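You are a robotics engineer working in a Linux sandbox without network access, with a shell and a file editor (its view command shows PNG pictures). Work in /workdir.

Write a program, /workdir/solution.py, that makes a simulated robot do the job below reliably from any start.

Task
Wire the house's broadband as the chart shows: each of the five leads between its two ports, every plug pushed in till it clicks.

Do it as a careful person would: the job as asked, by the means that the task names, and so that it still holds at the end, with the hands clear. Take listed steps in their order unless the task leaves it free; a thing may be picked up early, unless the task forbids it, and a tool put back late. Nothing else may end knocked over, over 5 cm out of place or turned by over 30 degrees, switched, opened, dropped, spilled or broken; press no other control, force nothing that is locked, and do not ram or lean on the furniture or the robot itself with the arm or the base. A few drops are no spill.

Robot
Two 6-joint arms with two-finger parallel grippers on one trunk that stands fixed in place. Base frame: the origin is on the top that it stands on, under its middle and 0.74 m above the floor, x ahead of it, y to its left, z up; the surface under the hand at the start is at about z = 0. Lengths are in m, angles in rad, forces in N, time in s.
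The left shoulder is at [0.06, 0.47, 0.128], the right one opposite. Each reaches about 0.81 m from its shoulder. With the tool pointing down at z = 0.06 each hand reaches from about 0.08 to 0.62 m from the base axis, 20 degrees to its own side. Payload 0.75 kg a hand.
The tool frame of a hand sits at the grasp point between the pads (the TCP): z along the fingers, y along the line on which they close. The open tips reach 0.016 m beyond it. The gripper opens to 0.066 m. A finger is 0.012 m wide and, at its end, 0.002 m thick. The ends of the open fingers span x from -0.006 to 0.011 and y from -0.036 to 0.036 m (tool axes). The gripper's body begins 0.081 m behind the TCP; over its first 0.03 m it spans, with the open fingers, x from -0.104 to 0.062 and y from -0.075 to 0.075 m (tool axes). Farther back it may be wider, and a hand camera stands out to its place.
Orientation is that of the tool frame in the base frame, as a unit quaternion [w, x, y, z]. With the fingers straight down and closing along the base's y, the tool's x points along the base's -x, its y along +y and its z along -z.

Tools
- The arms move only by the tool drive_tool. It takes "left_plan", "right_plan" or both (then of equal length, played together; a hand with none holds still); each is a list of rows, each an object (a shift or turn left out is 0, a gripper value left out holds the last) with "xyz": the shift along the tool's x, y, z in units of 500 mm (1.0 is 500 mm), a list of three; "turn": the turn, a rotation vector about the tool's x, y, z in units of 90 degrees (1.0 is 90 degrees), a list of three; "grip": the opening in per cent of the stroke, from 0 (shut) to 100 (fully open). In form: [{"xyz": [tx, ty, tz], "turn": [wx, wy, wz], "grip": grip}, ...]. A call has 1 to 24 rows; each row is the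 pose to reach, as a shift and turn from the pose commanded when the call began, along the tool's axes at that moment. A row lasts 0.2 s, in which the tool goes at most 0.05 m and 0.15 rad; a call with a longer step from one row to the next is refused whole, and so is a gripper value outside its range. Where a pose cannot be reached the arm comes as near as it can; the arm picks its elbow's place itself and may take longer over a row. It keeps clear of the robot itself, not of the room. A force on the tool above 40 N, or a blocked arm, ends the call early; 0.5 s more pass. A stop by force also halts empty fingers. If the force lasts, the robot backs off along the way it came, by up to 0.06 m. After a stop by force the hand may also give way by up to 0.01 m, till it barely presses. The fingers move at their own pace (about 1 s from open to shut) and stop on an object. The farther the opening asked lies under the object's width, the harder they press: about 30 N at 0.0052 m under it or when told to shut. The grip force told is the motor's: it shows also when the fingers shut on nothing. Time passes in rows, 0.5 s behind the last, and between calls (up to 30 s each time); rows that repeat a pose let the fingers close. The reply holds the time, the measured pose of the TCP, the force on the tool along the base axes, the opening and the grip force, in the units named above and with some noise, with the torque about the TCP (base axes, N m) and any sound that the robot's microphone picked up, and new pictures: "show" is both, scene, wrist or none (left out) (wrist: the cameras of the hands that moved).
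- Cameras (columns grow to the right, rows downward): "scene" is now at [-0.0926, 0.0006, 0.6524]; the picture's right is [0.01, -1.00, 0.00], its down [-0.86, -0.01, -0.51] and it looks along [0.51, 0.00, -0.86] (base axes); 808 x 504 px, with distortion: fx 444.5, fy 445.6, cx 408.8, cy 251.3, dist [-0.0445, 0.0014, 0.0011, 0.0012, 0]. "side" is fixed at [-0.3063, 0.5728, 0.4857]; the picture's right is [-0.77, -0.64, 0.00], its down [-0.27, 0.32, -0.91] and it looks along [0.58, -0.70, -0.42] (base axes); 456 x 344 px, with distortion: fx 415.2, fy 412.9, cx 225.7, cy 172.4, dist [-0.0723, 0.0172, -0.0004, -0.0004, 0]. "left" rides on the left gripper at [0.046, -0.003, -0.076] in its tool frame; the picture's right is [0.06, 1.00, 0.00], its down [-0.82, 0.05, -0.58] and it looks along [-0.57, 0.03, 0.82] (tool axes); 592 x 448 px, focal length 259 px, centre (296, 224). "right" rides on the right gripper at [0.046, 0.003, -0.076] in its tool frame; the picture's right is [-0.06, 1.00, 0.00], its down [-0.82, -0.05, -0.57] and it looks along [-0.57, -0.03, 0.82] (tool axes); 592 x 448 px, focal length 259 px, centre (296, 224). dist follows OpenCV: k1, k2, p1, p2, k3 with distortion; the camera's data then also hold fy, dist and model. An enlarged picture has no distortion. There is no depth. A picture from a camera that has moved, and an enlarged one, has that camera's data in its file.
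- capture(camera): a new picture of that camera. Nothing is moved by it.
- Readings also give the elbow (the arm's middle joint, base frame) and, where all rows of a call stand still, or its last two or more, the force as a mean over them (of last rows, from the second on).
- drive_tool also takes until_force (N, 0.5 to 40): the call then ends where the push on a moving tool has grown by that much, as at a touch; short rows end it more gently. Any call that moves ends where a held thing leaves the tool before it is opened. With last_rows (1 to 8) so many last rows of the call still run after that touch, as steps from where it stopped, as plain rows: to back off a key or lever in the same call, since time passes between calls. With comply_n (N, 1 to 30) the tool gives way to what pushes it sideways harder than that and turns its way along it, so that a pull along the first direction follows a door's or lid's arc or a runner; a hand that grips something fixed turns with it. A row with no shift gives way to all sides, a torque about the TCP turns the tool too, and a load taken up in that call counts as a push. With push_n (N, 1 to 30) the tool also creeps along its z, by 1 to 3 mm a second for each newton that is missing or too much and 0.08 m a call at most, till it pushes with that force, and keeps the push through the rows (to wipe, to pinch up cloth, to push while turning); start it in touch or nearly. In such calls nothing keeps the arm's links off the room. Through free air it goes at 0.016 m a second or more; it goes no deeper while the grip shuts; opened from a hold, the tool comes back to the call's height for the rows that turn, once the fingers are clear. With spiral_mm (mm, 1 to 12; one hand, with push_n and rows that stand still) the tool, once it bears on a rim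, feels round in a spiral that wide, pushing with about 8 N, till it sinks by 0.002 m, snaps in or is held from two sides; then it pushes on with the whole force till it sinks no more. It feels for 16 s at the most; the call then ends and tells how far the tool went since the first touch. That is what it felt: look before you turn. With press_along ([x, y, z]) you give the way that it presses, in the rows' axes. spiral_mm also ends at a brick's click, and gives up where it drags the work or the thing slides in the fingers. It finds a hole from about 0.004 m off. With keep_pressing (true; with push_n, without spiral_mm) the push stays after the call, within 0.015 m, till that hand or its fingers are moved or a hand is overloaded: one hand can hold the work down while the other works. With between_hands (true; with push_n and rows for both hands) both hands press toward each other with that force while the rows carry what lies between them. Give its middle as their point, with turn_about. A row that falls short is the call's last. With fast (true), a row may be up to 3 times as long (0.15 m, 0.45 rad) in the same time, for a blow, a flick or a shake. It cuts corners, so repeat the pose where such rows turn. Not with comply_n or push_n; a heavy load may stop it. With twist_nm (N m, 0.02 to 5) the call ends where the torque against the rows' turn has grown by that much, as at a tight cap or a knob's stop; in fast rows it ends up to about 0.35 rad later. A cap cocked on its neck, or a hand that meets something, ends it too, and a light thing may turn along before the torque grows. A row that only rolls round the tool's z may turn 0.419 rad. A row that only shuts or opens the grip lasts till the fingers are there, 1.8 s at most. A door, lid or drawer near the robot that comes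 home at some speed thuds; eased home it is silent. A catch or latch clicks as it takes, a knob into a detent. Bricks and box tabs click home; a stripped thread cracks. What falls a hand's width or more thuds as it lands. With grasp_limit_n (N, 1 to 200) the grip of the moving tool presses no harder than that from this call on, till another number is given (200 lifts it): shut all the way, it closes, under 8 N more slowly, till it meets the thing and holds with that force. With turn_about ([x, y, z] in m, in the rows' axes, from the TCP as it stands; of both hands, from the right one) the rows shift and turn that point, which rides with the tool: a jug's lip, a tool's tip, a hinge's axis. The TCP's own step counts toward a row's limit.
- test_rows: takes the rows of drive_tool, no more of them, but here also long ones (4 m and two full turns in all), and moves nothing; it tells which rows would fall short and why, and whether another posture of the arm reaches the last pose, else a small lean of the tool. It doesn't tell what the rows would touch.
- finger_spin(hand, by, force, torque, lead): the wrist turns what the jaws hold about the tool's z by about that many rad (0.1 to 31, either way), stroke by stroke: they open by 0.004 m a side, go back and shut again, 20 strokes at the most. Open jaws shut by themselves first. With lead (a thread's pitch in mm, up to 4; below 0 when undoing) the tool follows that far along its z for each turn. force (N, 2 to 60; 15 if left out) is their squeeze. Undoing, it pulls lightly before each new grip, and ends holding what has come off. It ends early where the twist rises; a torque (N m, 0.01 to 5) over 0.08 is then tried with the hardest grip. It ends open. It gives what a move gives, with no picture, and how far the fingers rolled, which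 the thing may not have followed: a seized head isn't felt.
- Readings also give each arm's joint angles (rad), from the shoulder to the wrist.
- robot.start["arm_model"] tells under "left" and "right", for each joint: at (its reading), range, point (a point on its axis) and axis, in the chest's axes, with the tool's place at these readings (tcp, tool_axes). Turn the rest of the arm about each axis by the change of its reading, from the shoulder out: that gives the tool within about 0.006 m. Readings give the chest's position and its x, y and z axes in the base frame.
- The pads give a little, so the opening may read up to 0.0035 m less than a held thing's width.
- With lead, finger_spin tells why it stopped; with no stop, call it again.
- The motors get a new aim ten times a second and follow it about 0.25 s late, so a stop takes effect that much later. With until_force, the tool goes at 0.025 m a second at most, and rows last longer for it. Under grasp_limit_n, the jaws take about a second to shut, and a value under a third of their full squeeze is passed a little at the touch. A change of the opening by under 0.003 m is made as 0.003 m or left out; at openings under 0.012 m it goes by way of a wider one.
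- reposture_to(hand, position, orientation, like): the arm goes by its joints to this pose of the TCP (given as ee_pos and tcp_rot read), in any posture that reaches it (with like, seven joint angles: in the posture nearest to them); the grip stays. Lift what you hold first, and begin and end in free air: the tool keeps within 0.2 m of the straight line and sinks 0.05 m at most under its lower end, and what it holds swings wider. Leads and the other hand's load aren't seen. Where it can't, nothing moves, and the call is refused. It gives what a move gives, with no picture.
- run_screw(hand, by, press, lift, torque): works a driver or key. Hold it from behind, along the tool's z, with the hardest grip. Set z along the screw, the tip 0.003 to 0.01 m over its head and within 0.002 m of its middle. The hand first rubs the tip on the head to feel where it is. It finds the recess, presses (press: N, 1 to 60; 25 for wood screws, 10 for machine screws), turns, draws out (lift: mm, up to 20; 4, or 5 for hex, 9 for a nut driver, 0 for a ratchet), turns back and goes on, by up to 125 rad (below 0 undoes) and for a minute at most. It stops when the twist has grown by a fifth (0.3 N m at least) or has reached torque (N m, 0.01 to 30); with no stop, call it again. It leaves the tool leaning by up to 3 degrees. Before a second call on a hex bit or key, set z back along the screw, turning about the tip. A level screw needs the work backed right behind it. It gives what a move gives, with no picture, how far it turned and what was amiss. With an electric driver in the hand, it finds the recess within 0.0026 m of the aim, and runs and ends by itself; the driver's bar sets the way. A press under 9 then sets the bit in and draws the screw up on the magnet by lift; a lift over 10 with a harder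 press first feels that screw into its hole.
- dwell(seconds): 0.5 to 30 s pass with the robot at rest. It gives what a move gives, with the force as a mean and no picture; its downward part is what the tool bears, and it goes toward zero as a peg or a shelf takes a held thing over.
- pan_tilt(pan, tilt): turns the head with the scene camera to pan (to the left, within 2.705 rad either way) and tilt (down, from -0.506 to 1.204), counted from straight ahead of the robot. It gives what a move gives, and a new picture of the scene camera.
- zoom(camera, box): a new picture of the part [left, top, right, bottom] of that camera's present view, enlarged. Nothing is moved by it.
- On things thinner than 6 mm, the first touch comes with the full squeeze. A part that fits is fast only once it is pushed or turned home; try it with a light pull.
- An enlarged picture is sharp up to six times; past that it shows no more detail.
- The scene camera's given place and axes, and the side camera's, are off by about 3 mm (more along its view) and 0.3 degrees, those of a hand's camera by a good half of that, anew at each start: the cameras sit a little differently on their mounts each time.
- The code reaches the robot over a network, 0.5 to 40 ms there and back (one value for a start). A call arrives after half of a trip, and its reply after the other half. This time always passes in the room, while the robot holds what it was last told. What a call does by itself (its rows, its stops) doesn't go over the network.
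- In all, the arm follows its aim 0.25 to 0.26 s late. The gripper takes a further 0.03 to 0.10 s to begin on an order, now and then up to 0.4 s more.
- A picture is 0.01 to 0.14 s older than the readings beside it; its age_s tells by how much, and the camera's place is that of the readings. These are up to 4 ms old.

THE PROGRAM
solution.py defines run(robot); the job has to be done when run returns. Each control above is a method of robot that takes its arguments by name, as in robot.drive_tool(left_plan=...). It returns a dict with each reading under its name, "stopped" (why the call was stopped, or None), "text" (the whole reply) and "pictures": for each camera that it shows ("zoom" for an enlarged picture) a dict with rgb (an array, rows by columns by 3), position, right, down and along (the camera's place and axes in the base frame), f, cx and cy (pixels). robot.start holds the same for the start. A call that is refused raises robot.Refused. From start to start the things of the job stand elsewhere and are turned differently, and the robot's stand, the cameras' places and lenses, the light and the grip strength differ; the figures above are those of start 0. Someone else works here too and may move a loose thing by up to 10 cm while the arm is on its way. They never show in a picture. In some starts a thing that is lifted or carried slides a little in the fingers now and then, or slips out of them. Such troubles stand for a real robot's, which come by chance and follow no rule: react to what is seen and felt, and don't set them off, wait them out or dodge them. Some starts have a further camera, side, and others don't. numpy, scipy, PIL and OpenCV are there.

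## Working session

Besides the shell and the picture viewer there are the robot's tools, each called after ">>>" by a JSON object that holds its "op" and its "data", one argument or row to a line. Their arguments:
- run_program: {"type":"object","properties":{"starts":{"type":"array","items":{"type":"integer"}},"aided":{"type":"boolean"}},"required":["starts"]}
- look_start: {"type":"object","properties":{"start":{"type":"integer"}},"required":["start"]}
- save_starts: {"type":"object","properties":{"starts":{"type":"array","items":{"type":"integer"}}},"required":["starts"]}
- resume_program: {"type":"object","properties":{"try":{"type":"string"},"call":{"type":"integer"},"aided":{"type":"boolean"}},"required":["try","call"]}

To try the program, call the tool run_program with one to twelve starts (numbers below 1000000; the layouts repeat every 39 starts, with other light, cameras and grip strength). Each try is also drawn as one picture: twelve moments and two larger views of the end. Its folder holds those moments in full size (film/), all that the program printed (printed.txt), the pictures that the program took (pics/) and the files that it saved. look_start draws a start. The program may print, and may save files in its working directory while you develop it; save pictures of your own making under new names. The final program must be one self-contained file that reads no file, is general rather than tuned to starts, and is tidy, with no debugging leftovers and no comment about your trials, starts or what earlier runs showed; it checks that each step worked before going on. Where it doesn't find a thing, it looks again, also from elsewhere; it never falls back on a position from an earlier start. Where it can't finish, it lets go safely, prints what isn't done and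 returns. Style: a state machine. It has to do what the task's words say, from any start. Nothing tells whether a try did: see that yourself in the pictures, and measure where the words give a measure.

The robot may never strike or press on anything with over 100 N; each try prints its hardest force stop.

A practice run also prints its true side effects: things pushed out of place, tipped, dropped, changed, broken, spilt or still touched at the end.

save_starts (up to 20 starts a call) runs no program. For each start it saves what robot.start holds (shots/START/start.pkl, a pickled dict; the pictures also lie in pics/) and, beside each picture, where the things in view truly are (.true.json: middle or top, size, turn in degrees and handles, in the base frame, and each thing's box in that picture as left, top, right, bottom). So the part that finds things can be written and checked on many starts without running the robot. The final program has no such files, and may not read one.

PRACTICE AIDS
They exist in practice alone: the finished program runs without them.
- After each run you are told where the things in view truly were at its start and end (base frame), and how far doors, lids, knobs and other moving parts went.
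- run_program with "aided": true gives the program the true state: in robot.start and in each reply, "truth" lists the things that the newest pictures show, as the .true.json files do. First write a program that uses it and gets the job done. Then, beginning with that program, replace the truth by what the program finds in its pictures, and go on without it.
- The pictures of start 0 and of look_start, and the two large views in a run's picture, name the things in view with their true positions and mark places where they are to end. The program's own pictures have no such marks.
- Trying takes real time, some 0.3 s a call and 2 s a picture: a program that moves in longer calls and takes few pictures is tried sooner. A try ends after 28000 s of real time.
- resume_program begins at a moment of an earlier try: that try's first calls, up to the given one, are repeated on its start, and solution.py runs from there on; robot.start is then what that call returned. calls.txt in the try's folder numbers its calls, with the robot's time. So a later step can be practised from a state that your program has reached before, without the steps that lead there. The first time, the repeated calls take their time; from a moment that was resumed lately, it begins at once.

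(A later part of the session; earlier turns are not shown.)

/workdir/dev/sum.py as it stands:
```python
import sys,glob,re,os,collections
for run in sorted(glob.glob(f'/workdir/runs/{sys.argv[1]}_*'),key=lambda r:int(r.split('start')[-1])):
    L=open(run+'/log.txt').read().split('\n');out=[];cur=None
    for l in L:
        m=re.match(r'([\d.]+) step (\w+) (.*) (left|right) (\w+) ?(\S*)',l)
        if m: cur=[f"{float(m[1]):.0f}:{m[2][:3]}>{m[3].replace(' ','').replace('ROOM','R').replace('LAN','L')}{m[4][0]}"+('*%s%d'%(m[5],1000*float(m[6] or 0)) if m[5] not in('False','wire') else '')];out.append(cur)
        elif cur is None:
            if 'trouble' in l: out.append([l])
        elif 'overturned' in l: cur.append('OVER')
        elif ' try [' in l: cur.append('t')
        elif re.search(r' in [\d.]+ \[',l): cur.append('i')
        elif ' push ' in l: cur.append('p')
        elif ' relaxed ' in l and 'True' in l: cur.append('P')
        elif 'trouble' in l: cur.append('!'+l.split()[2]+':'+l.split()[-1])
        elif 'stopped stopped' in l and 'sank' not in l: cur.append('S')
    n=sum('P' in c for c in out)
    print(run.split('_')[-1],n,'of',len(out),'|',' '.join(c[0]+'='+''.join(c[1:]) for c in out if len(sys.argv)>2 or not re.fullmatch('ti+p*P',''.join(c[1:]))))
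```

>>> {"op": "run_program", "data": {
  "starts": [68,69,70,71,72,73,74,75,76,77,118,127]
}}

```text
start 68: the program ran to its end; ended at 661 s after 391 calls; force stops 0; side effects: none; picture: runs/074_start68/film.png
truly, at the start (base frame, m): grey lead middle [0.264, 0.344, 0.003]; grey plug middle [0.389, 0.311, 0.006], turned -121.0 degrees; grey plug middle [0.352, 0.249, 0.006], turned -121.0 degrees; blue lead middle [0.228, -0.179, 0.003]; blue plug middle [0.316, -0.084, 0.006], turned -55.0 degrees; blue plug middle [0.353, -0.146, 0.006], turned -60.0 degrees; green lead middle [0.241, 0.039, 0.003]; green plug middle [0.319, 0.142, 0.006], turned -53.0 degrees; green plug middle [0.362, 0.085, 0.006], turned -53.0 degrees; yellow lead middle [0.206, -0.313, 0.003]; yellow plug middle [0.322, -0.255, 0.006], turned -79.0 degrees; yellow plug middle [0.335, -0.326, 0.006], turned -79.0 degrees; red lead middle [0.262, -0.07, 0.003]; red plug middle [0.369, 0.002, 0.006], turned -72.0 degrees; red plug middle [0.392, -0.067, 0.006], turned -71.0 degrees; wiring chart middle [0.643, -0.054, 0.173], turned -92.0 degrees
truly, at the end (base frame, m): grey lead middle [0.303, 0.183, 0.029]; grey plug middle [0.423, 0.236, 0.054], turned -92.0 degrees; grey plug middle [0.424, 0.134, 0.054], turned -90.0 degrees; blue lead middle [0.306, -0.049, 0.026]; blue plug middle [0.424, 0.02, 0.054], turned -90.0 degrees; blue plug middle [0.425, -0.112, 0.054], turned -90.0 degrees; green lead middle [0.314, -0.033, 0.034]; green plug middle [0.424, 0.088, 0.054], turned -91.0 degrees; green plug middle [0.423, -0.154, 0.054], turned -91.0 degrees; yellow lead middle [0.308, -0.104, 0.03]; yellow plug middle [0.424, -0.014, 0.054], turned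 -90.0 degrees; yellow plug middle [0.424, -0.196, 0.054], turned -90.0 degrees; red lead middle [0.325, -0.092, 0.034]; red plug middle [0.424, 0.054, 0.054], turned -89.0 degrees; red plug middle [0.425, -0.238, 0.054], turned -90.0 degrees
lift: the left arm stopped in row 12 (left hand): the held thing left the tool; the commanded pose is now the measured one
lift: the plug has slid too far in the fingers

start 69: the program ran to its end; ended at 763 s after 433 calls; force stops 0; side effects: none; picture: runs/074_start69/film.png
truly, at the start (base frame, m): grey lead middle [0.128, 0.276, 0.003]; grey plug middle [0.257, 0.281, 0.006], turned -104.0 degrees; grey plug middle [0.24, 0.211, 0.006], turned -104.0 degrees; blue lead middle [0.134, -0.137, 0.003]; blue plug middle [0.264, -0.134, 0.006], turned -105.0 degrees; blue plug middle [0.245, -0.204, 0.006], turned -105.0 degrees; green lead middle [0.196, 0.057, 0.004]; green plug middle [0.283, 0.155, 0.006], turned -60.0 degrees; green plug middle [0.319, 0.092, 0.007], turned -56.0 degrees; yellow lead middle [0.236, -0.328, 0.003]; yellow plug middle [0.362, -0.359, 0.006], turned -120.0 degrees; yellow plug middle [0.326, -0.422, 0.006], turned -120.0 degrees; red lead middle [0.214, 0.019, 0.004]; red plug middle [0.331, -0.014, 0.006], turned -126.0 degrees; red plug middle [0.306, -0.083, 0.006], turned -127.0 degrees; wiring chart middle [0.587, -0.064, 0.173], turned -88.0 degrees
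truly, at the end (base frame, m): grey lead middle [0.254, 0.133, 0.029]; grey plug middle [0.374, 0.185, 0.054], turned -91.0 degrees; grey plug middle [0.374, 0.084, 0.054], turned -90.0 degrees; blue lead middle [0.256, -0.104, 0.028]; blue plug middle [0.374, -0.03, 0.054], turned -90.0 degrees; blue plug middle [0.374, -0.162, 0.054], turned -90.0 degrees; green lead middle [0.264, -0.081, 0.031]; green plug middle [0.374, 0.038, 0.054], turned -89.0 degrees; green plug middle [0.374, -0.203, 0.054], turned -92.0 degrees; yellow lead middle [0.258, -0.155, 0.031]; yellow plug middle [0.374, -0.064, 0.054], turned -90.0 degrees; yellow plug middle [0.374, -0.246, 0.054], turned -90.0 degrees; red lead middle [0.277, -0.142, 0.028]; red plug middle [0.374, 0.004, 0.054], turned -90.0 degrees; red plug middle [0.374, -0.288, 0.054], turned -91.0 degrees

start 70: the program ran to its end; ended at 658 s after 382 calls; force stops 0; side effects: none; picture: runs/074_start70/film.png
truly, at the start (base frame, m): grey lead middle [0.264, 0.297, 0.003]; grey plug middle [0.388, 0.261, 0.006], turned -123.0 degrees; grey plug middle [0.35, 0.2, 0.006], turned -123.0 degrees; blue lead middle [0.237, -0.167, 0.004]; blue plug middle [0.367, -0.141, 0.006], turned -95.0 degrees; blue plug middle [0.353, -0.221, 0.007], turned -97.0 degrees; green lead middle [0.28, 0.081, 0.003]; green plug middle [0.404, 0.118, 0.006], turned -90.0 degrees; green plug middle [0.404, 0.046, 0.006], turned -90.0 degrees; yellow lead middle [0.313, -0.249, 0.003]; yellow plug middle [0.43, -0.204, 0.006], turned -89.0 degrees; yellow plug middle [0.444, -0.281, 0.006], turned -90.0 degrees; red lead middle [0.314, -0.085, 0.003]; red plug middle [0.434, -0.047, 0.006], turned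 -83.0 degrees; red plug middle [0.443, -0.119, 0.006], turned -83.0 degrees; wiring chart middle [0.691, -0.036, 0.173], turned -91.0 degrees
truly, at the end (base frame, m): grey lead middle [0.354, 0.133, 0.028]; grey plug middle [0.474, 0.185, 0.054], turned -91.0 degrees; grey plug middle [0.474, 0.084, 0.054], turned -90.0 degrees; blue lead middle [0.358, -0.077, 0.028]; blue plug middle [0.474, -0.03, 0.054], turned -90.0 degrees; blue plug middle [0.474, -0.162, 0.054], turned -91.0 degrees; green lead middle [0.365, -0.083, 0.034]; green plug middle [0.474, 0.038, 0.054], turned -90.0 degrees; green plug middle [0.474, -0.204, 0.054], turned -90.0 degrees; yellow lead middle [0.359, -0.167, 0.029]; yellow plug middle [0.474, -0.064, 0.054], turned -89.0 degrees; yellow plug middle [0.474, -0.246, 0.054], turned -90.0 degrees; red lead middle [0.378, -0.134, 0.028]; red plug middle [0.474, 0.004, 0.054], turned -89.0 degrees; red plug middle [0.474, -0.287, 0.054], turned -92.0 degrees

start 71: the program ran to its end; ended at 839 s after 467 calls; force stops 0; side effects: none; picture: runs/074_start71/film.png
truly, at the start (base frame, m): grey lead middle [0.2, 0.213, 0.003]; grey plug middle [0.33, 0.22, 0.006], turned -103.0 degrees; grey plug middle [0.313, 0.15, 0.006], turned -103.0 degrees; blue lead middle [0.254, -0.14, 0.003]; blue plug middle [0.384, -0.139, 0.006], turned -106.0 degrees; blue plug middle [0.364, -0.208, 0.006], turned -106.0 degrees; green lead middle [0.324, 0.186, 0.005]; green plug middle [0.447, 0.227, 0.006], turned -92.0 degrees; green plug middle [0.445, 0.155, 0.006], turned -92.0 degrees; yellow lead middle [0.318, -0.3, 0.003]; yellow plug middle [0.432, -0.239, 0.006], turned -78.0 degrees; yellow plug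 middle [0.447, -0.309, 0.006], turned -78.0 degrees; red lead middle [0.272, 0.007, 0.003]; red plug middle [0.4, -0.011, 0.006], turned -114.0 degrees; red plug middle [0.371, -0.077, 0.006], turned -114.0 degrees; wiring chart middle [0.697, 0.0, 0.173], turned -90.0 degrees
truly, at the end (base frame, m): grey lead middle [0.366, 0.191, 0.029]; grey plug middle [0.473, 0.134, 0.054], turned -90.0 degrees; grey plug middle [0.473, 0.235, 0.054], turned -89.0 degrees; blue lead middle [0.355, -0.045, 0.028]; blue plug middle [0.473, 0.02, 0.054], turned -89.0 degrees; blue plug middle [0.475, -0.112, 0.054], turned -90.0 degrees; green lead middle [0.364, -0.036, 0.034]; green plug middle [0.474, 0.088, 0.054], turned -90.0 degrees; green plug middle [0.473, -0.154, 0.054], turned -91.0 degrees; yellow lead middle [0.357, -0.105, 0.029]; yellow plug middle [0.473, -0.014, 0.054], turned -88.0 degrees; yellow plug middle [0.473, -0.196, 0.054], turned -91.0 degrees; red lead middle [0.39, -0.082, 0.024]; red plug middle [0.474, 0.054, 0.054], turned -88.0 degrees; red plug middle [0.474, -0.238, 0.054], turned -90.0 degrees
straddle: the fingers did not get down beside the lead
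straddle: the fingers did not get down beside the lead

start 72: the program ran to its end; ended at 627 s after 362 calls; force stops 0; side effects: none; picture: runs/074_start72/film.png
truly, at the start (base frame, m): grey lead middle [0.286, 0.229, 0.004]; grey plug middle [0.389, 0.305, 0.006], turned -70.0 degrees; grey plug middle [0.416, 0.238, 0.006], turned -69.0 degrees; blue lead middle [0.237, -0.053, 0.003]; blue plug middle [0.356, -0.102, 0.006], turned -128.0 degrees; blue plug middle [0.312, -0.158, 0.006], turned -129.0 degrees; green lead middle [0.237, 0.169, 0.004]; green plug middle [0.367, 0.154, 0.007], turned -110.0 degrees; green plug middle [0.339, 0.093, 0.006], turned -110.0 degrees; yellow lead middle [0.289, -0.213, 0.003]; yellow plug middle [0.409, -0.263, 0.006], turned -129.0 degrees; yellow plug middle [0.364, -0.319, 0.006], turned -129.0 degrees; red lead middle [0.319, 0.058, 0.004]; red plug middle [0.444, 0.074, 0.006], turned -95.0 degrees; red plug middle [0.437, 0.003, 0.006], turned -95.0 degrees; wiring chart middle [0.69, -0.005, 0.173], turned -92.0 degrees
truly, at the end (base frame, m): grey lead middle [0.353, 0.188, 0.028]; grey plug middle [0.474, 0.235, 0.054], turned -90.0 degrees; grey plug middle [0.473, 0.134, 0.054], turned -90.0 degrees; blue lead middle [0.357, -0.048, 0.023]; blue plug middle [0.474, 0.02, 0.054], turned -89.0 degrees; blue plug middle [0.474, -0.112, 0.054], turned -91.0 degrees; green lead middle [0.365, -0.033, 0.033]; green plug middle [0.474, 0.088, 0.054], turned -90.0 degrees; green plug middle [0.474, -0.154, 0.054], turned -91.0 degrees; yellow lead middle [0.358, -0.107, 0.029]; yellow plug middle [0.473, -0.014, 0.054], turned -89.0 degrees; yellow plug middle [0.474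, -0.196, 0.054], turned -90.0 degrees; red lead middle [0.376, -0.086, 0.029]; red plug middle [0.474, 0.054, 0.054], turned -90.0 degrees; red plug middle [0.474, -0.238, 0.054], turned -91.0 degrees

start 73: the program ran to its end; ended at 675 s after 402 calls; force stops 0; side effects: none; picture: runs/074_start73/film.png
truly, at the start (base frame, m): grey lead middle [0.211, 0.266, 0.003]; grey plug middle [0.336, 0.236, 0.006], turned -120.0 degrees; grey plug middle [0.301, 0.173, 0.006], turned -120.0 degrees; blue lead middle [0.212, -0.186, 0.003]; blue plug middle [0.337, -0.151, 0.006], turned -90.0 degrees; blue plug middle [0.336, -0.223, 0.006], turned -91.0 degrees; green lead middle [0.172, 0.069, 0.003]; green plug middle [0.299, 0.089, 0.006], turned -97.0 degrees; green plug middle [0.29, 0.017, 0.006], turned -97.0 degrees; yellow lead middle [0.229, -0.31, 0.003]; yellow plug middle [0.35, -0.263, 0.006], turned -85.0 degrees; yellow plug middle [0.356, -0.335, 0.006], turned -85.0 degrees; red lead middle [0.234, -0.021, 0.003]; red plug middle [0.37, -0.019, 0.006], turned -118.0 degrees; red plug middle [0.337, -0.083, 0.006], turned -118.0 degrees; wiring chart middle [0.634, -0.091, 0.173], turned -91.0 degrees
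truly, at the end (base frame, m): grey lead middle [0.304, 0.132, 0.029]; grey plug middle [0.424, 0.185, 0.054], turned -90.0 degrees; grey plug middle [0.424, 0.084, 0.054], turned -90.0 degrees; blue lead middle [0.305, -0.095, 0.025]; blue plug middle [0.424, -0.03, 0.054], turned -89.0 degrees; blue plug middle [0.423, -0.162, 0.054], turned -90.0 degrees; green lead middle [0.315, -0.084, 0.033]; green plug middle [0.424, 0.038, 0.054], turned -89.0 degrees; green plug middle [0.424, -0.204, 0.054], turned -90.0 degrees; yellow lead middle [0.308, -0.154, 0.03]; yellow plug middle [0.424, -0.064, 0.054], turned -90.0 degrees; yellow plug middle [0.424, -0.246, 0.054], turned -90.0 degrees; red lead middle [0.326, -0.149, 0.033]; red plug middle [0.424, 0.004, 0.054], turned -89.0 degrees; red plug middle [0.424, -0.288, 0.054], turned -91.0 degrees
lift: the plug has slid too far in the fingers

start 74: the program ran to its end; ended at 2658 s after 1467 calls; force stops 0; side effects: none; picture: runs/074_start74/film.png
truly, at the start (base frame, m): grey lead middle [0.179, 0.106, 0.004]; grey plug middle [0.285, 0.173, 0.006], turned -72.0 degrees; grey plug middle [0.302, 0.134, 0.007], turned -63.0 degrees; blue lead middle [0.268, -0.225, 0.003]; blue plug middle [0.392, -0.188, 0.006], turned -90.0 degrees; blue plug middle [0.392, -0.26, 0.006], turned -90.0 degrees; green lead middle [0.289, 0.111, 0.003]; green plug middle [0.412, 0.155, 0.006], turned -86.0 degrees; green plug middle [0.414, 0.083, 0.006], turned -84.0 degrees; yellow lead middle [0.28, -0.417, 0.003]; yellow plug middle [0.366, -0.32, 0.006], turned -57.0 degrees; yellow plug middle [0.405, -0.38, 0.006], turned -57.0 degrees; red lead middle [0.26, -0.082, 0.003];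 red plug middle [0.338, 0.021, 0.006], turned -53.0 degrees; red plug middle [0.381, -0.037, 0.006], turned -53.0 degrees; wiring chart middle [0.688, -0.103, 0.173], turned -88.0 degrees
truly, at the end (base frame, m): grey lead middle [0.353, 0.135, 0.028]; grey plug middle [0.474, 0.185, 0.054], turned -90.0 degrees; grey plug middle [0.473, 0.084, 0.054], turned -90.0 degrees; blue lead middle [0.356, -0.102, 0.027]; blue plug middle [0.474, -0.03, 0.054], turned -89.0 degrees; blue plug middle [0.474, -0.162, 0.054], turned -90.0 degrees; green lead middle [0.298, -0.251, 0.02]; green plug middle [0.194, -0.13, 0.007], turned 8.0 degrees; green plug middle [0.473, -0.204, 0.054], turned -88.0 degrees; yellow lead middle [0.357, -0.153, 0.028]; yellow plug middle [0.474, -0.064, 0.054], turned -89.0 degrees; yellow plug middle [0.473, -0.245, 0.054], turned -92.0 degrees; red lead middle [0.372, -0.142, 0.036]; red plug middle [0.474, 0.004, 0.054], turned -88.0 degrees; red plug middle [0.473, -0.287, 0.054], turned -92.0 degrees
grasp: the fingers did not close on the lead alone
back_off: the plug did not go into LAN 1
carry: the plug does not show in the fingers as it should
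lift: the plug does not show in the fingers as it should
lift: the plug does not show in the fingers as it should
lift: the plug does not show in the fingers as it should
lift: the plug does not show in the fingers as it should
lift: the plug does not show in the fingers as it should
lift: the plug does not show in the fingers as it should
lift: the plug does not show in the fingers as it should
lift: the plug does not show in the fingers as it should
lift: the plug has slid too far in the fingers
lift: the plug does not show in the fingers as it should
lift: the plug does not show in the fingers as it should
lay_down: the right arm fell short of its aim
grasp: the fingers did not close on the lead alone
grasp: the fingers did not close on the lead alone
lift: the plug does not show in the fingers as it should
lift: the plug does not show in the fingers as it should
lay_down: the right arm fell short of its aim
lift: the plug does not show in the fingers as it should
lift: the plug does not show in the fingers as it should
lift: the plug does not show in the fingers as it should
grasp: the fingers did not close on the lead alone
lift: the plug does not show in the fingers as it should
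lift: the plug does not show in the fingers as it should
lift: the plug does not show in the fingers as it should
lift: the plug does not show in the fingers as it should
lift: the plug does not show in the fingers as it should
lift: the plug does not show in the fingers as it should
lift: the plug does not show in the fingers as it should
lay_down: the right arm fell short of its aim
lift: the plug does not show in the fingers as it should
carry: LAN 1 is not in sight
lift: the plug does not show in the fingers as it should
lay_down: the right arm fell short of its aim
lift: the plug does not show in the fingers as it should
lift: the plug does not show in the fingers as it should
lay_down: the right arm fell short of its aim
lift: the plug does not show in the fingers as it should
survey: too many tries
Not done: the green lead is not in LAN 1.

start 75: the program ran to its end; ended at 632 s after 367 calls; force stops 0; side effects: none; picture: runs/074_start75/film.png
truly, at the start (base frame, m): grey lead middle [0.289, 0.213, 0.003]; grey plug middle [0.405, 0.269, 0.006], turned -81.0 degrees; grey plug middle [0.417, 0.198, 0.006], turned -81.0 degrees; blue lead middle [0.241, -0.283, 0.004]; blue plug middle [0.349, -0.208, 0.006], turned -72.0 degrees; blue plug middle [0.367, -0.28, 0.007], turned -69.0 degrees; green lead middle [0.24, 0.085, 0.003]; green plug middle [0.368, 0.066, 0.006], turned -115.0 degrees; green plug middle [0.338, 0.001, 0.006], turned -115.0 degrees; yellow lead middle [0.29, -0.355, 0.004]; yellow plug middle [0.419, -0.372, 0.006], turned -115.0 degrees; yellow plug middle [0.389, -0.437, 0.006], turned -113.0 degrees; red lead middle [0.29, -0.15, 0.003]; red plug middle [0.373, -0.05, 0.006], turned -56.0 degrees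; red plug middle [0.413, -0.109, 0.006], turned -56.0 degrees
truly, at the end (base frame, m): grey lead middle [0.354, 0.083, 0.028]; grey plug middle [0.474, 0.135, 0.054], turned -90.0 degrees; grey plug middle [0.474, 0.034, 0.054], turned -91.0 degrees; blue lead middle [0.354, -0.144, 0.029]; blue plug middle [0.474, -0.08, 0.054], turned -89.0 degrees; blue plug middle [0.473, -0.212, 0.054], turned -90.0 degrees; green lead middle [0.365, -0.133, 0.03]; green plug middle [0.474, -0.012, 0.054], turned -89.0 degrees; green plug middle [0.474, -0.254, 0.054], turned -91.0 degrees; yellow lead middle [0.359, -0.204, 0.028]; yellow plug middle [0.474, -0.114, 0.054], turned -90.0 degrees; yellow plug middle [0.474, -0.296, 0.054], turned -90.0 degrees; red lead middle [0.377, -0.193, 0.028]; red plug middle [0.474, -0.046, 0.054], turned -90.0 degrees; red plug middle [0.474, -0.338, 0.054], turned -91.0 degrees

start 76: the program ran to its end; ended at 651 s after 363 calls; force stops 0; side effects: none; picture: runs/074_start76/film.png
truly, at the start (base frame, m): grey lead middle [0.274, 0.453, 0.003]; grey plug middle [0.402, 0.434, 0.006], turned -115.0 degrees; grey plug middle [0.372, 0.368, 0.006], turned -115.0 degrees; blue lead middle [0.278, -0.036, 0.003]; blue plug middle [0.403, -0.004, 0.006], turned -91.0 degrees; blue plug middle [0.401, -0.076, 0.006], turned -92.0 degrees; green lead middle [0.269, 0.226, 0.003]; green plug middle [0.392, 0.268, 0.006], turned -87.0 degrees; green plug middle [0.395, 0.196, 0.006], turned -87.0 degrees; yellow lead middle [0.268, -0.147, 0.003]; yellow plug middle [0.394, -0.117, 0.006], turned -93.0 degrees; yellow plug middle [0.391, -0.189, 0.006], turned -93.0 degrees; red lead middle [0.24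, 0.1, 0.003]; red plug middle [0.362, 0.143, 0.006], turned -87.0 degrees; red plug middle [0.366, 0.071, 0.006], turned -87.0 degrees
truly, at the end (base frame, m): grey lead middle [0.354, 0.283, 0.029]; grey plug middle [0.474, 0.335, 0.054], turned -90.0 degrees; grey plug middle [0.474, 0.234, 0.054], turned -90.0 degrees; blue lead middle [0.356, 0.049, 0.027]; blue plug middle [0.474, 0.12, 0.054], turned -89.0 degrees; blue plug middle [0.474, -0.012, 0.054], turned -90.0 degrees; green lead middle [0.364, 0.067, 0.034]; green plug middle [0.474, 0.188, 0.054], turned -91.0 degrees; green plug middle [0.474, -0.054, 0.054], turned -91.0 degrees; yellow lead middle [0.358, -0.005, 0.029]; yellow plug middle [0.474, 0.086, 0.054], turned -89.0 degrees; yellow plug middle [0.474, -0.096, 0.054], turned -90.0 degrees; red lead middle [0.375, 0.009, 0.032]; red plug middle [0.474, 0.154, 0.054], turned -90.0 degrees; red plug middle [0.474, -0.138, 0.054], turned -90.0 degrees

start 77: the program ran to its end; ended at 710 s after 404 calls; force stops 0; side effects: none; picture: runs/074_start77/film.png
truly, at the start (base frame, m): grey lead middle [0.243, 0.358, 0.003]; grey plug middle [0.344, 0.439, 0.006], turned -68.0 degrees; grey plug middle [0.372, 0.372, 0.006], turned -68.0 degrees; blue lead middle [0.262, -0.026, 0.003]; blue plug middle [0.39, -0.016, 0.006], turned -99.0 degrees; blue plug middle [0.377, -0.086, 0.006], turned -102.0 degrees; green lead middle [0.238, 0.194, 0.003]; green plug middle [0.34, 0.273, 0.006], turned -68.0 degrees; green plug middle [0.367, 0.206, 0.006], turned -68.0 degrees; yellow lead middle [0.246, -0.218, 0.003]; yellow plug middle [0.364, -0.165, 0.006], turned -82.0 degrees; yellow plug middle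 [0.374, -0.237, 0.006], turned -82.0 degrees; red lead middle [0.186, 0.071, 0.003]; red plug middle [0.303, 0.126, 0.006], turned -77.0 degrees; red plug middle [0.308, 0.083, 0.006], turned -67.0 degrees; wiring chart middle [0.644, 0.104, 0.173], turned -89.0 degrees
truly, at the end (base frame, m): grey lead middle [0.304, 0.282, 0.029]; grey plug middle [0.424, 0.335, 0.054], turned -90.0 degrees; grey plug middle [0.424, 0.234, 0.054], turned -90.0 degrees; blue lead middle [0.305, 0.057, 0.028]; blue plug middle [0.424, 0.12, 0.054], turned -90.0 degrees; blue plug middle [0.424, -0.012, 0.054], turned -90.0 degrees; green lead middle [0.316, 0.068, 0.028]; green plug middle [0.424, 0.188, 0.054], turned -90.0 degrees; green plug middle [0.423, -0.054, 0.054], turned -90.0 degrees; yellow lead middle [0.308, -0.005, 0.03]; yellow plug middle [0.423, 0.086, 0.054], turned -90.0 degrees; yellow plug middle [0.424, -0.096, 0.054], turned -90.0 degrees; red lead middle [0.326, 0.009, 0.028]; red plug middle [0.424, 0.154, 0.054], turned -89.0 degrees; red plug middle [0.423, -0.137, 0.054], turned -92.0 degrees

start 118: the program ran to its end; ended at 651 s after 370 calls; force stops 0; side effects: none; picture: runs/074_start118/film.png
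truly, at the start (base frame, m): grey lead middle [0.323, 0.365, 0.003]; grey plug middle [0.447, 0.401, 0.006], turned -90.0 degrees; grey plug middle [0.447, 0.329, 0.006], turned -90.0 degrees; blue lead middle [0.186, 0.013, 0.004]; blue plug middle [0.312, 0.053, 0.006], turned -85.0 degrees; blue plug middle [0.308, -0.012, 0.007], turned -86.0 degrees; green lead middle [0.265, 0.124, 0.003]; green plug middle [0.366, 0.205, 0.006], turned -67.0 degrees; green plug middle [0.393, 0.138, 0.006], turned -67.0 degrees; yellow lead middle [0.201, -0.24, 0.003]; yellow plug middle [0.3, -0.157, 0.006], turned -66.0 degrees; yellow plug middle [0.329, -0.222, 0.006], turned -66.0 degrees; red lead middle [0.292, -0.036, 0.003]; red plug middle [0.393, 0.045, 0.006], turned -67.0 degrees; red plug middle [0.421, -0.022, 0.006], turned -67.0 degrees; wiring chart middle [0.696, 0.065, 0.173], turned -90.0 degrees
truly, at the end (base frame, m): grey lead middle [0.354, 0.233, 0.028]; grey plug middle [0.474, 0.285, 0.054], turned -90.0 degrees; grey plug middle [0.474, 0.184, 0.054], turned -90.0 degrees; blue lead middle [0.356, 0.004, 0.026]; blue plug middle [0.474, 0.07, 0.054], turned -90.0 degrees; blue plug middle [0.474, -0.062, 0.054], turned -91.0 degrees; green lead middle [0.363, 0.017, 0.033]; green plug middle [0.473, 0.139, 0.054], turned -91.0 degrees; green plug middle [0.473, -0.104, 0.054], turned -91.0 degrees; yellow lead middle [0.357, -0.055, 0.029]; yellow plug middle [0.473, 0.036, 0.054], turned -89.0 degrees; yellow plug middle [0.474, -0.146, 0.054], turned -91.0 degrees; red lead middle [0.375, -0.041, 0.033]; red plug middle [0.474, 0.104, 0.054], turned -89.0 degrees; red plug middle [0.474, -0.188, 0.054], turned -91.0 degrees

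start 127: the program ran to its end; ended at 654 s after 385 calls; force stops 0; side effects: none; picture: runs/074_start127/film.png
truly, at the start (base frame, m): grey lead middle [0.185, 0.287, 0.003]; grey plug middle [0.313, 0.27, 0.006], turned -114.0 degrees; grey plug middle [0.284, 0.204, 0.006], turned -114.0 degrees; blue lead middle [0.174, -0.037, 0.004]; blue plug middle [0.3, 0.003, 0.006], turned -89.0 degrees; blue plug middle [0.297, -0.071, 0.006], turned -87.0 degrees; green lead middle [0.235, 0.108, 0.003]; green plug middle [0.349, 0.168, 0.006], turned -78.0 degrees; green plug middle [0.364, 0.098, 0.006], turned -78.0 degrees; yellow lead middle [0.196, -0.26, 0.003]; yellow plug middle [0.324, -0.242, 0.006], turned -98.0 degrees; yellow plug middle [0.314, -0.313, 0.006], turned -98.0 degrees; red lead middle [0.241, -0.018, 0.003]; red plug middle [0.358, 0.028, 0.006], turned -88.0 degrees; red plug middle [0.373, -0.043, 0.006], turned -85.0 degrees; wiring chart middle [0.634, -0.025, 0.173], turned -90.0 degrees
truly, at the end (base frame, m): grey lead middle [0.304, 0.184, 0.028]; grey plug middle [0.424, 0.235, 0.054], turned -91.0 degrees; grey plug middle [0.424, 0.134, 0.054], turned -90.0 degrees; blue lead middle [0.305, -0.049, 0.026]; blue plug middle [0.424, 0.02, 0.054], turned -89.0 degrees; blue plug middle [0.423, -0.112, 0.054], turned -90.0 degrees; green lead middle [0.314, -0.033, 0.034]; green plug middle [0.424, 0.088, 0.054], turned -90.0 degrees; green plug middle [0.423, -0.154, 0.054], turned -91.0 degrees; yellow lead middle [0.308, -0.105, 0.031]; yellow plug middle [0.424, -0.014, 0.054], turned -89.0 degrees; yellow plug middle [0.424, -0.196, 0.054], turned -90.0 degrees; red lead middle [0.324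, -0.091, 0.034]; red plug middle [0.424, 0.054, 0.054], turned -89.0 degrees; red plug middle [0.424, -0.237, 0.054], turned -92.0 degrees
carry: the plug does not show in the fingers as it should
```

```bash
cd /workdir/dev && python3 sum.py 074 | cut -c1-900; python3 sum.py 074 all | grep start74 | tr ' ' '\n' | head -80 | tr '\n' ' '
```

```text
start68 10 of 13 | 127:red>L2l=S!lift:tool 164:red>R4r*shift235= 209:red>L2r=ttiiiipP 368:yel>R3r=!lift:fingers
start69 10 of 15 | 27:gre>R2r*layhook0= 179:gre>R2r*draw45= 213:gre>R2r*lay30= 465:blu>L3r*draw85= 554:blu>L3r=ttiiiiippP 616:yel>L4r*lay30=
start70 10 of 13 | 134:blu>L3r*draw65= 328:yel>R3r*draw105= 358:yel>R3r*lay30=
start71 10 of 17 | 134:blu>L3l*draw85= 169:blu>L3l*lay30= 392:yel>R3r=!straddle:lead 428:yel>R3r*lay30= 514:gre>R2l*lay0= 663:gre>WANl=!straddle:lead 743:gre>WANl*lay30=
start72 10 of 12 | 28:gre>L1l*layhook0= 471:gre>R2l*lay0=
start73 10 of 13 | 234:gre>R2r=!lift:fingers 274:gre>R2r=tiiiiiitiiiippppP 510:yel>L4r*draw45= 538:yel>L4r*lay30=
start74 9 of 60 | 324:red>R4r*shift235= 470:gre>R2l*shift235=!grasp:alone 502:gre>R2l*shift220= 600:gre>L1r=tiiiiiitiiiiiitiiiiiitiiiiii!back_off:1 727:gre>L1r=!carry:should 777:gre>L1r=!lift:should 816:gre>L1r=!lift:should 855:gre>L1r=!lift:should 895:gre>L1r=!lift:should 939:gre>L1r=!lift:should 978:gre>L1r=!lift:should 1017:gre>L1r=!lift:should 1060:gre>L1r=!lift:should 1102:gre>L1r=!lift:fingers 1140:gre>L1r*lay30= 1181:gre>L1r=!lift:should 1222:gre>L1r=!lift:should!lay_down:aim 1267:gre>L1r*lay30=!grasp:alone 1302:gre>L1r*lay45=!grasp:alone 1332:gre>L1r*lay65= 1368:gre>L1r=!lift:should 1409:gre>L1r=!lift:should!lay_down:aim 1456:gre>L1r*lay30= 1496:gre>L1r=!lift:should 1538:gre>L1r*lay30= 1579:gre>L1r*lay30= 1618:gre>L1r*lay0= 1657:gre>L1r*lay30= 1699:gre>L1r=!lift:should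 1740:gre>L1r=!lift:should 1782:gre>L1r=OVER!grasp:alone 1821:gre>L1r*lay30= 1860:gre>L1r*lay30= 1901:gre>L1r=!li
start75 10 of 12 | 26:blu>R1r*layhook0= 270:blu>L3r*draw85= 567:blu>R1r=tiiiiiitiiipP
start76 10 of 12 | 250:yel>L4r*lay30= 392:gre>R2l*lay30=
start77 10 of 14 | 127:blu>L3l*shift235= 390:blu>L3l*draw65= 421:blu>L3l*lay30= 561:yel>L4r*lay0=
start118 10 of 12 | 139:red>R4r*shift235= 190:red>R4r*layhook0=
start127 10 of 13 | 183:red>L2r*draw65= 214:red>L2r*lay0= 251:red>L2r=ttiiipP 305:yel>L4r=!carry:should
start74 9 of 60 | 28:blu>L3r=tiiippP 78:blu>R1r=tiiippP 128:gre>LINEl=tiiippP 179:gre>WANl=tiiiippP 229:yel>L4r=tiiiipP 276:yel>R3r=tiiippP 324:red>R4r*shift235= 370:red>L2r=tiiipP 416:red>R4r=tiiippP 470:gre>R2l*shift235=!grasp:alone 502:gre>R2l*shift220= 547:gre>R2r=tiiippP 600:gre>L1r=tiiiiiitiiiiiitiiiiiitiiiiii!back_off:1 727:gre>L1r=!carry:should 777:gre>L1r=!lift:should 816:gre>L1r=!lift:should 855:gre>L1r=!lift:should 895:gre>L1r=!lift:should 939:gre>L1r=!lift:should 978:gre>L1r=!lift:should 1017:gre>L1r=!lift:should 1060:gre>L1r=!lift:should 1102:gre>L1r=!lift:fingers 1140:gre>L1r*lay30= 1181:gre>L1r=!lift:should 1222:gre>L1r=!lift:should!lay_down:aim 1267:gre>L1r*lay30=!grasp:alone 1302:gre>L1r*lay45=!grasp:alone 1332:gre>L1r*lay65= 1368:gre>L1r=!lift:should 1409:gre>L1r=!lift:should!lay_down:aim 1456:gre>L1r*lay30= 1496:gre>L1r=!lift:should 1538:gre>L1r*lay30= 1579:gre>L1r*lay30= 1618:gre>L1r*lay0= 1657:gre>L1r*lay30= 1699:gre>L1r=!lift:should 1740:gre>L1r=!lift:should 1782:gre>L1r=OVER!grasp:alone 1821:gre>L1r*lay30= 1860:gre>L1r*lay30= 1901:gre>L1r=!lift:should 1943:gre>L1r=!lift:should 1988:gre>L1r=!lift:should 2027:gre>L1r=!lift:should 2068:gre>L1r*lay0= 2109:gre>L1r=!lift:should 2152:gre>L1r=!lift:should 2192:gre>L1r*lay0= 2228:gre>L1r=!lift:should!lay_down:aim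 2271:gre>L1r*lay45= 2308:gre>L1r*lay45= 2344:gre>L1r=!lift:should 2386:gre>L1r=!carry:sight 2438:gre>L1r=!lift:should!lay_down:aim 2485:gre>L1r*lay55= 2522:gre>L1r=!lift:should 2564:gre>L1r=!lift:should!lay_down:aim 2610:gre>L1r=!lift:should!survey:tries 
```

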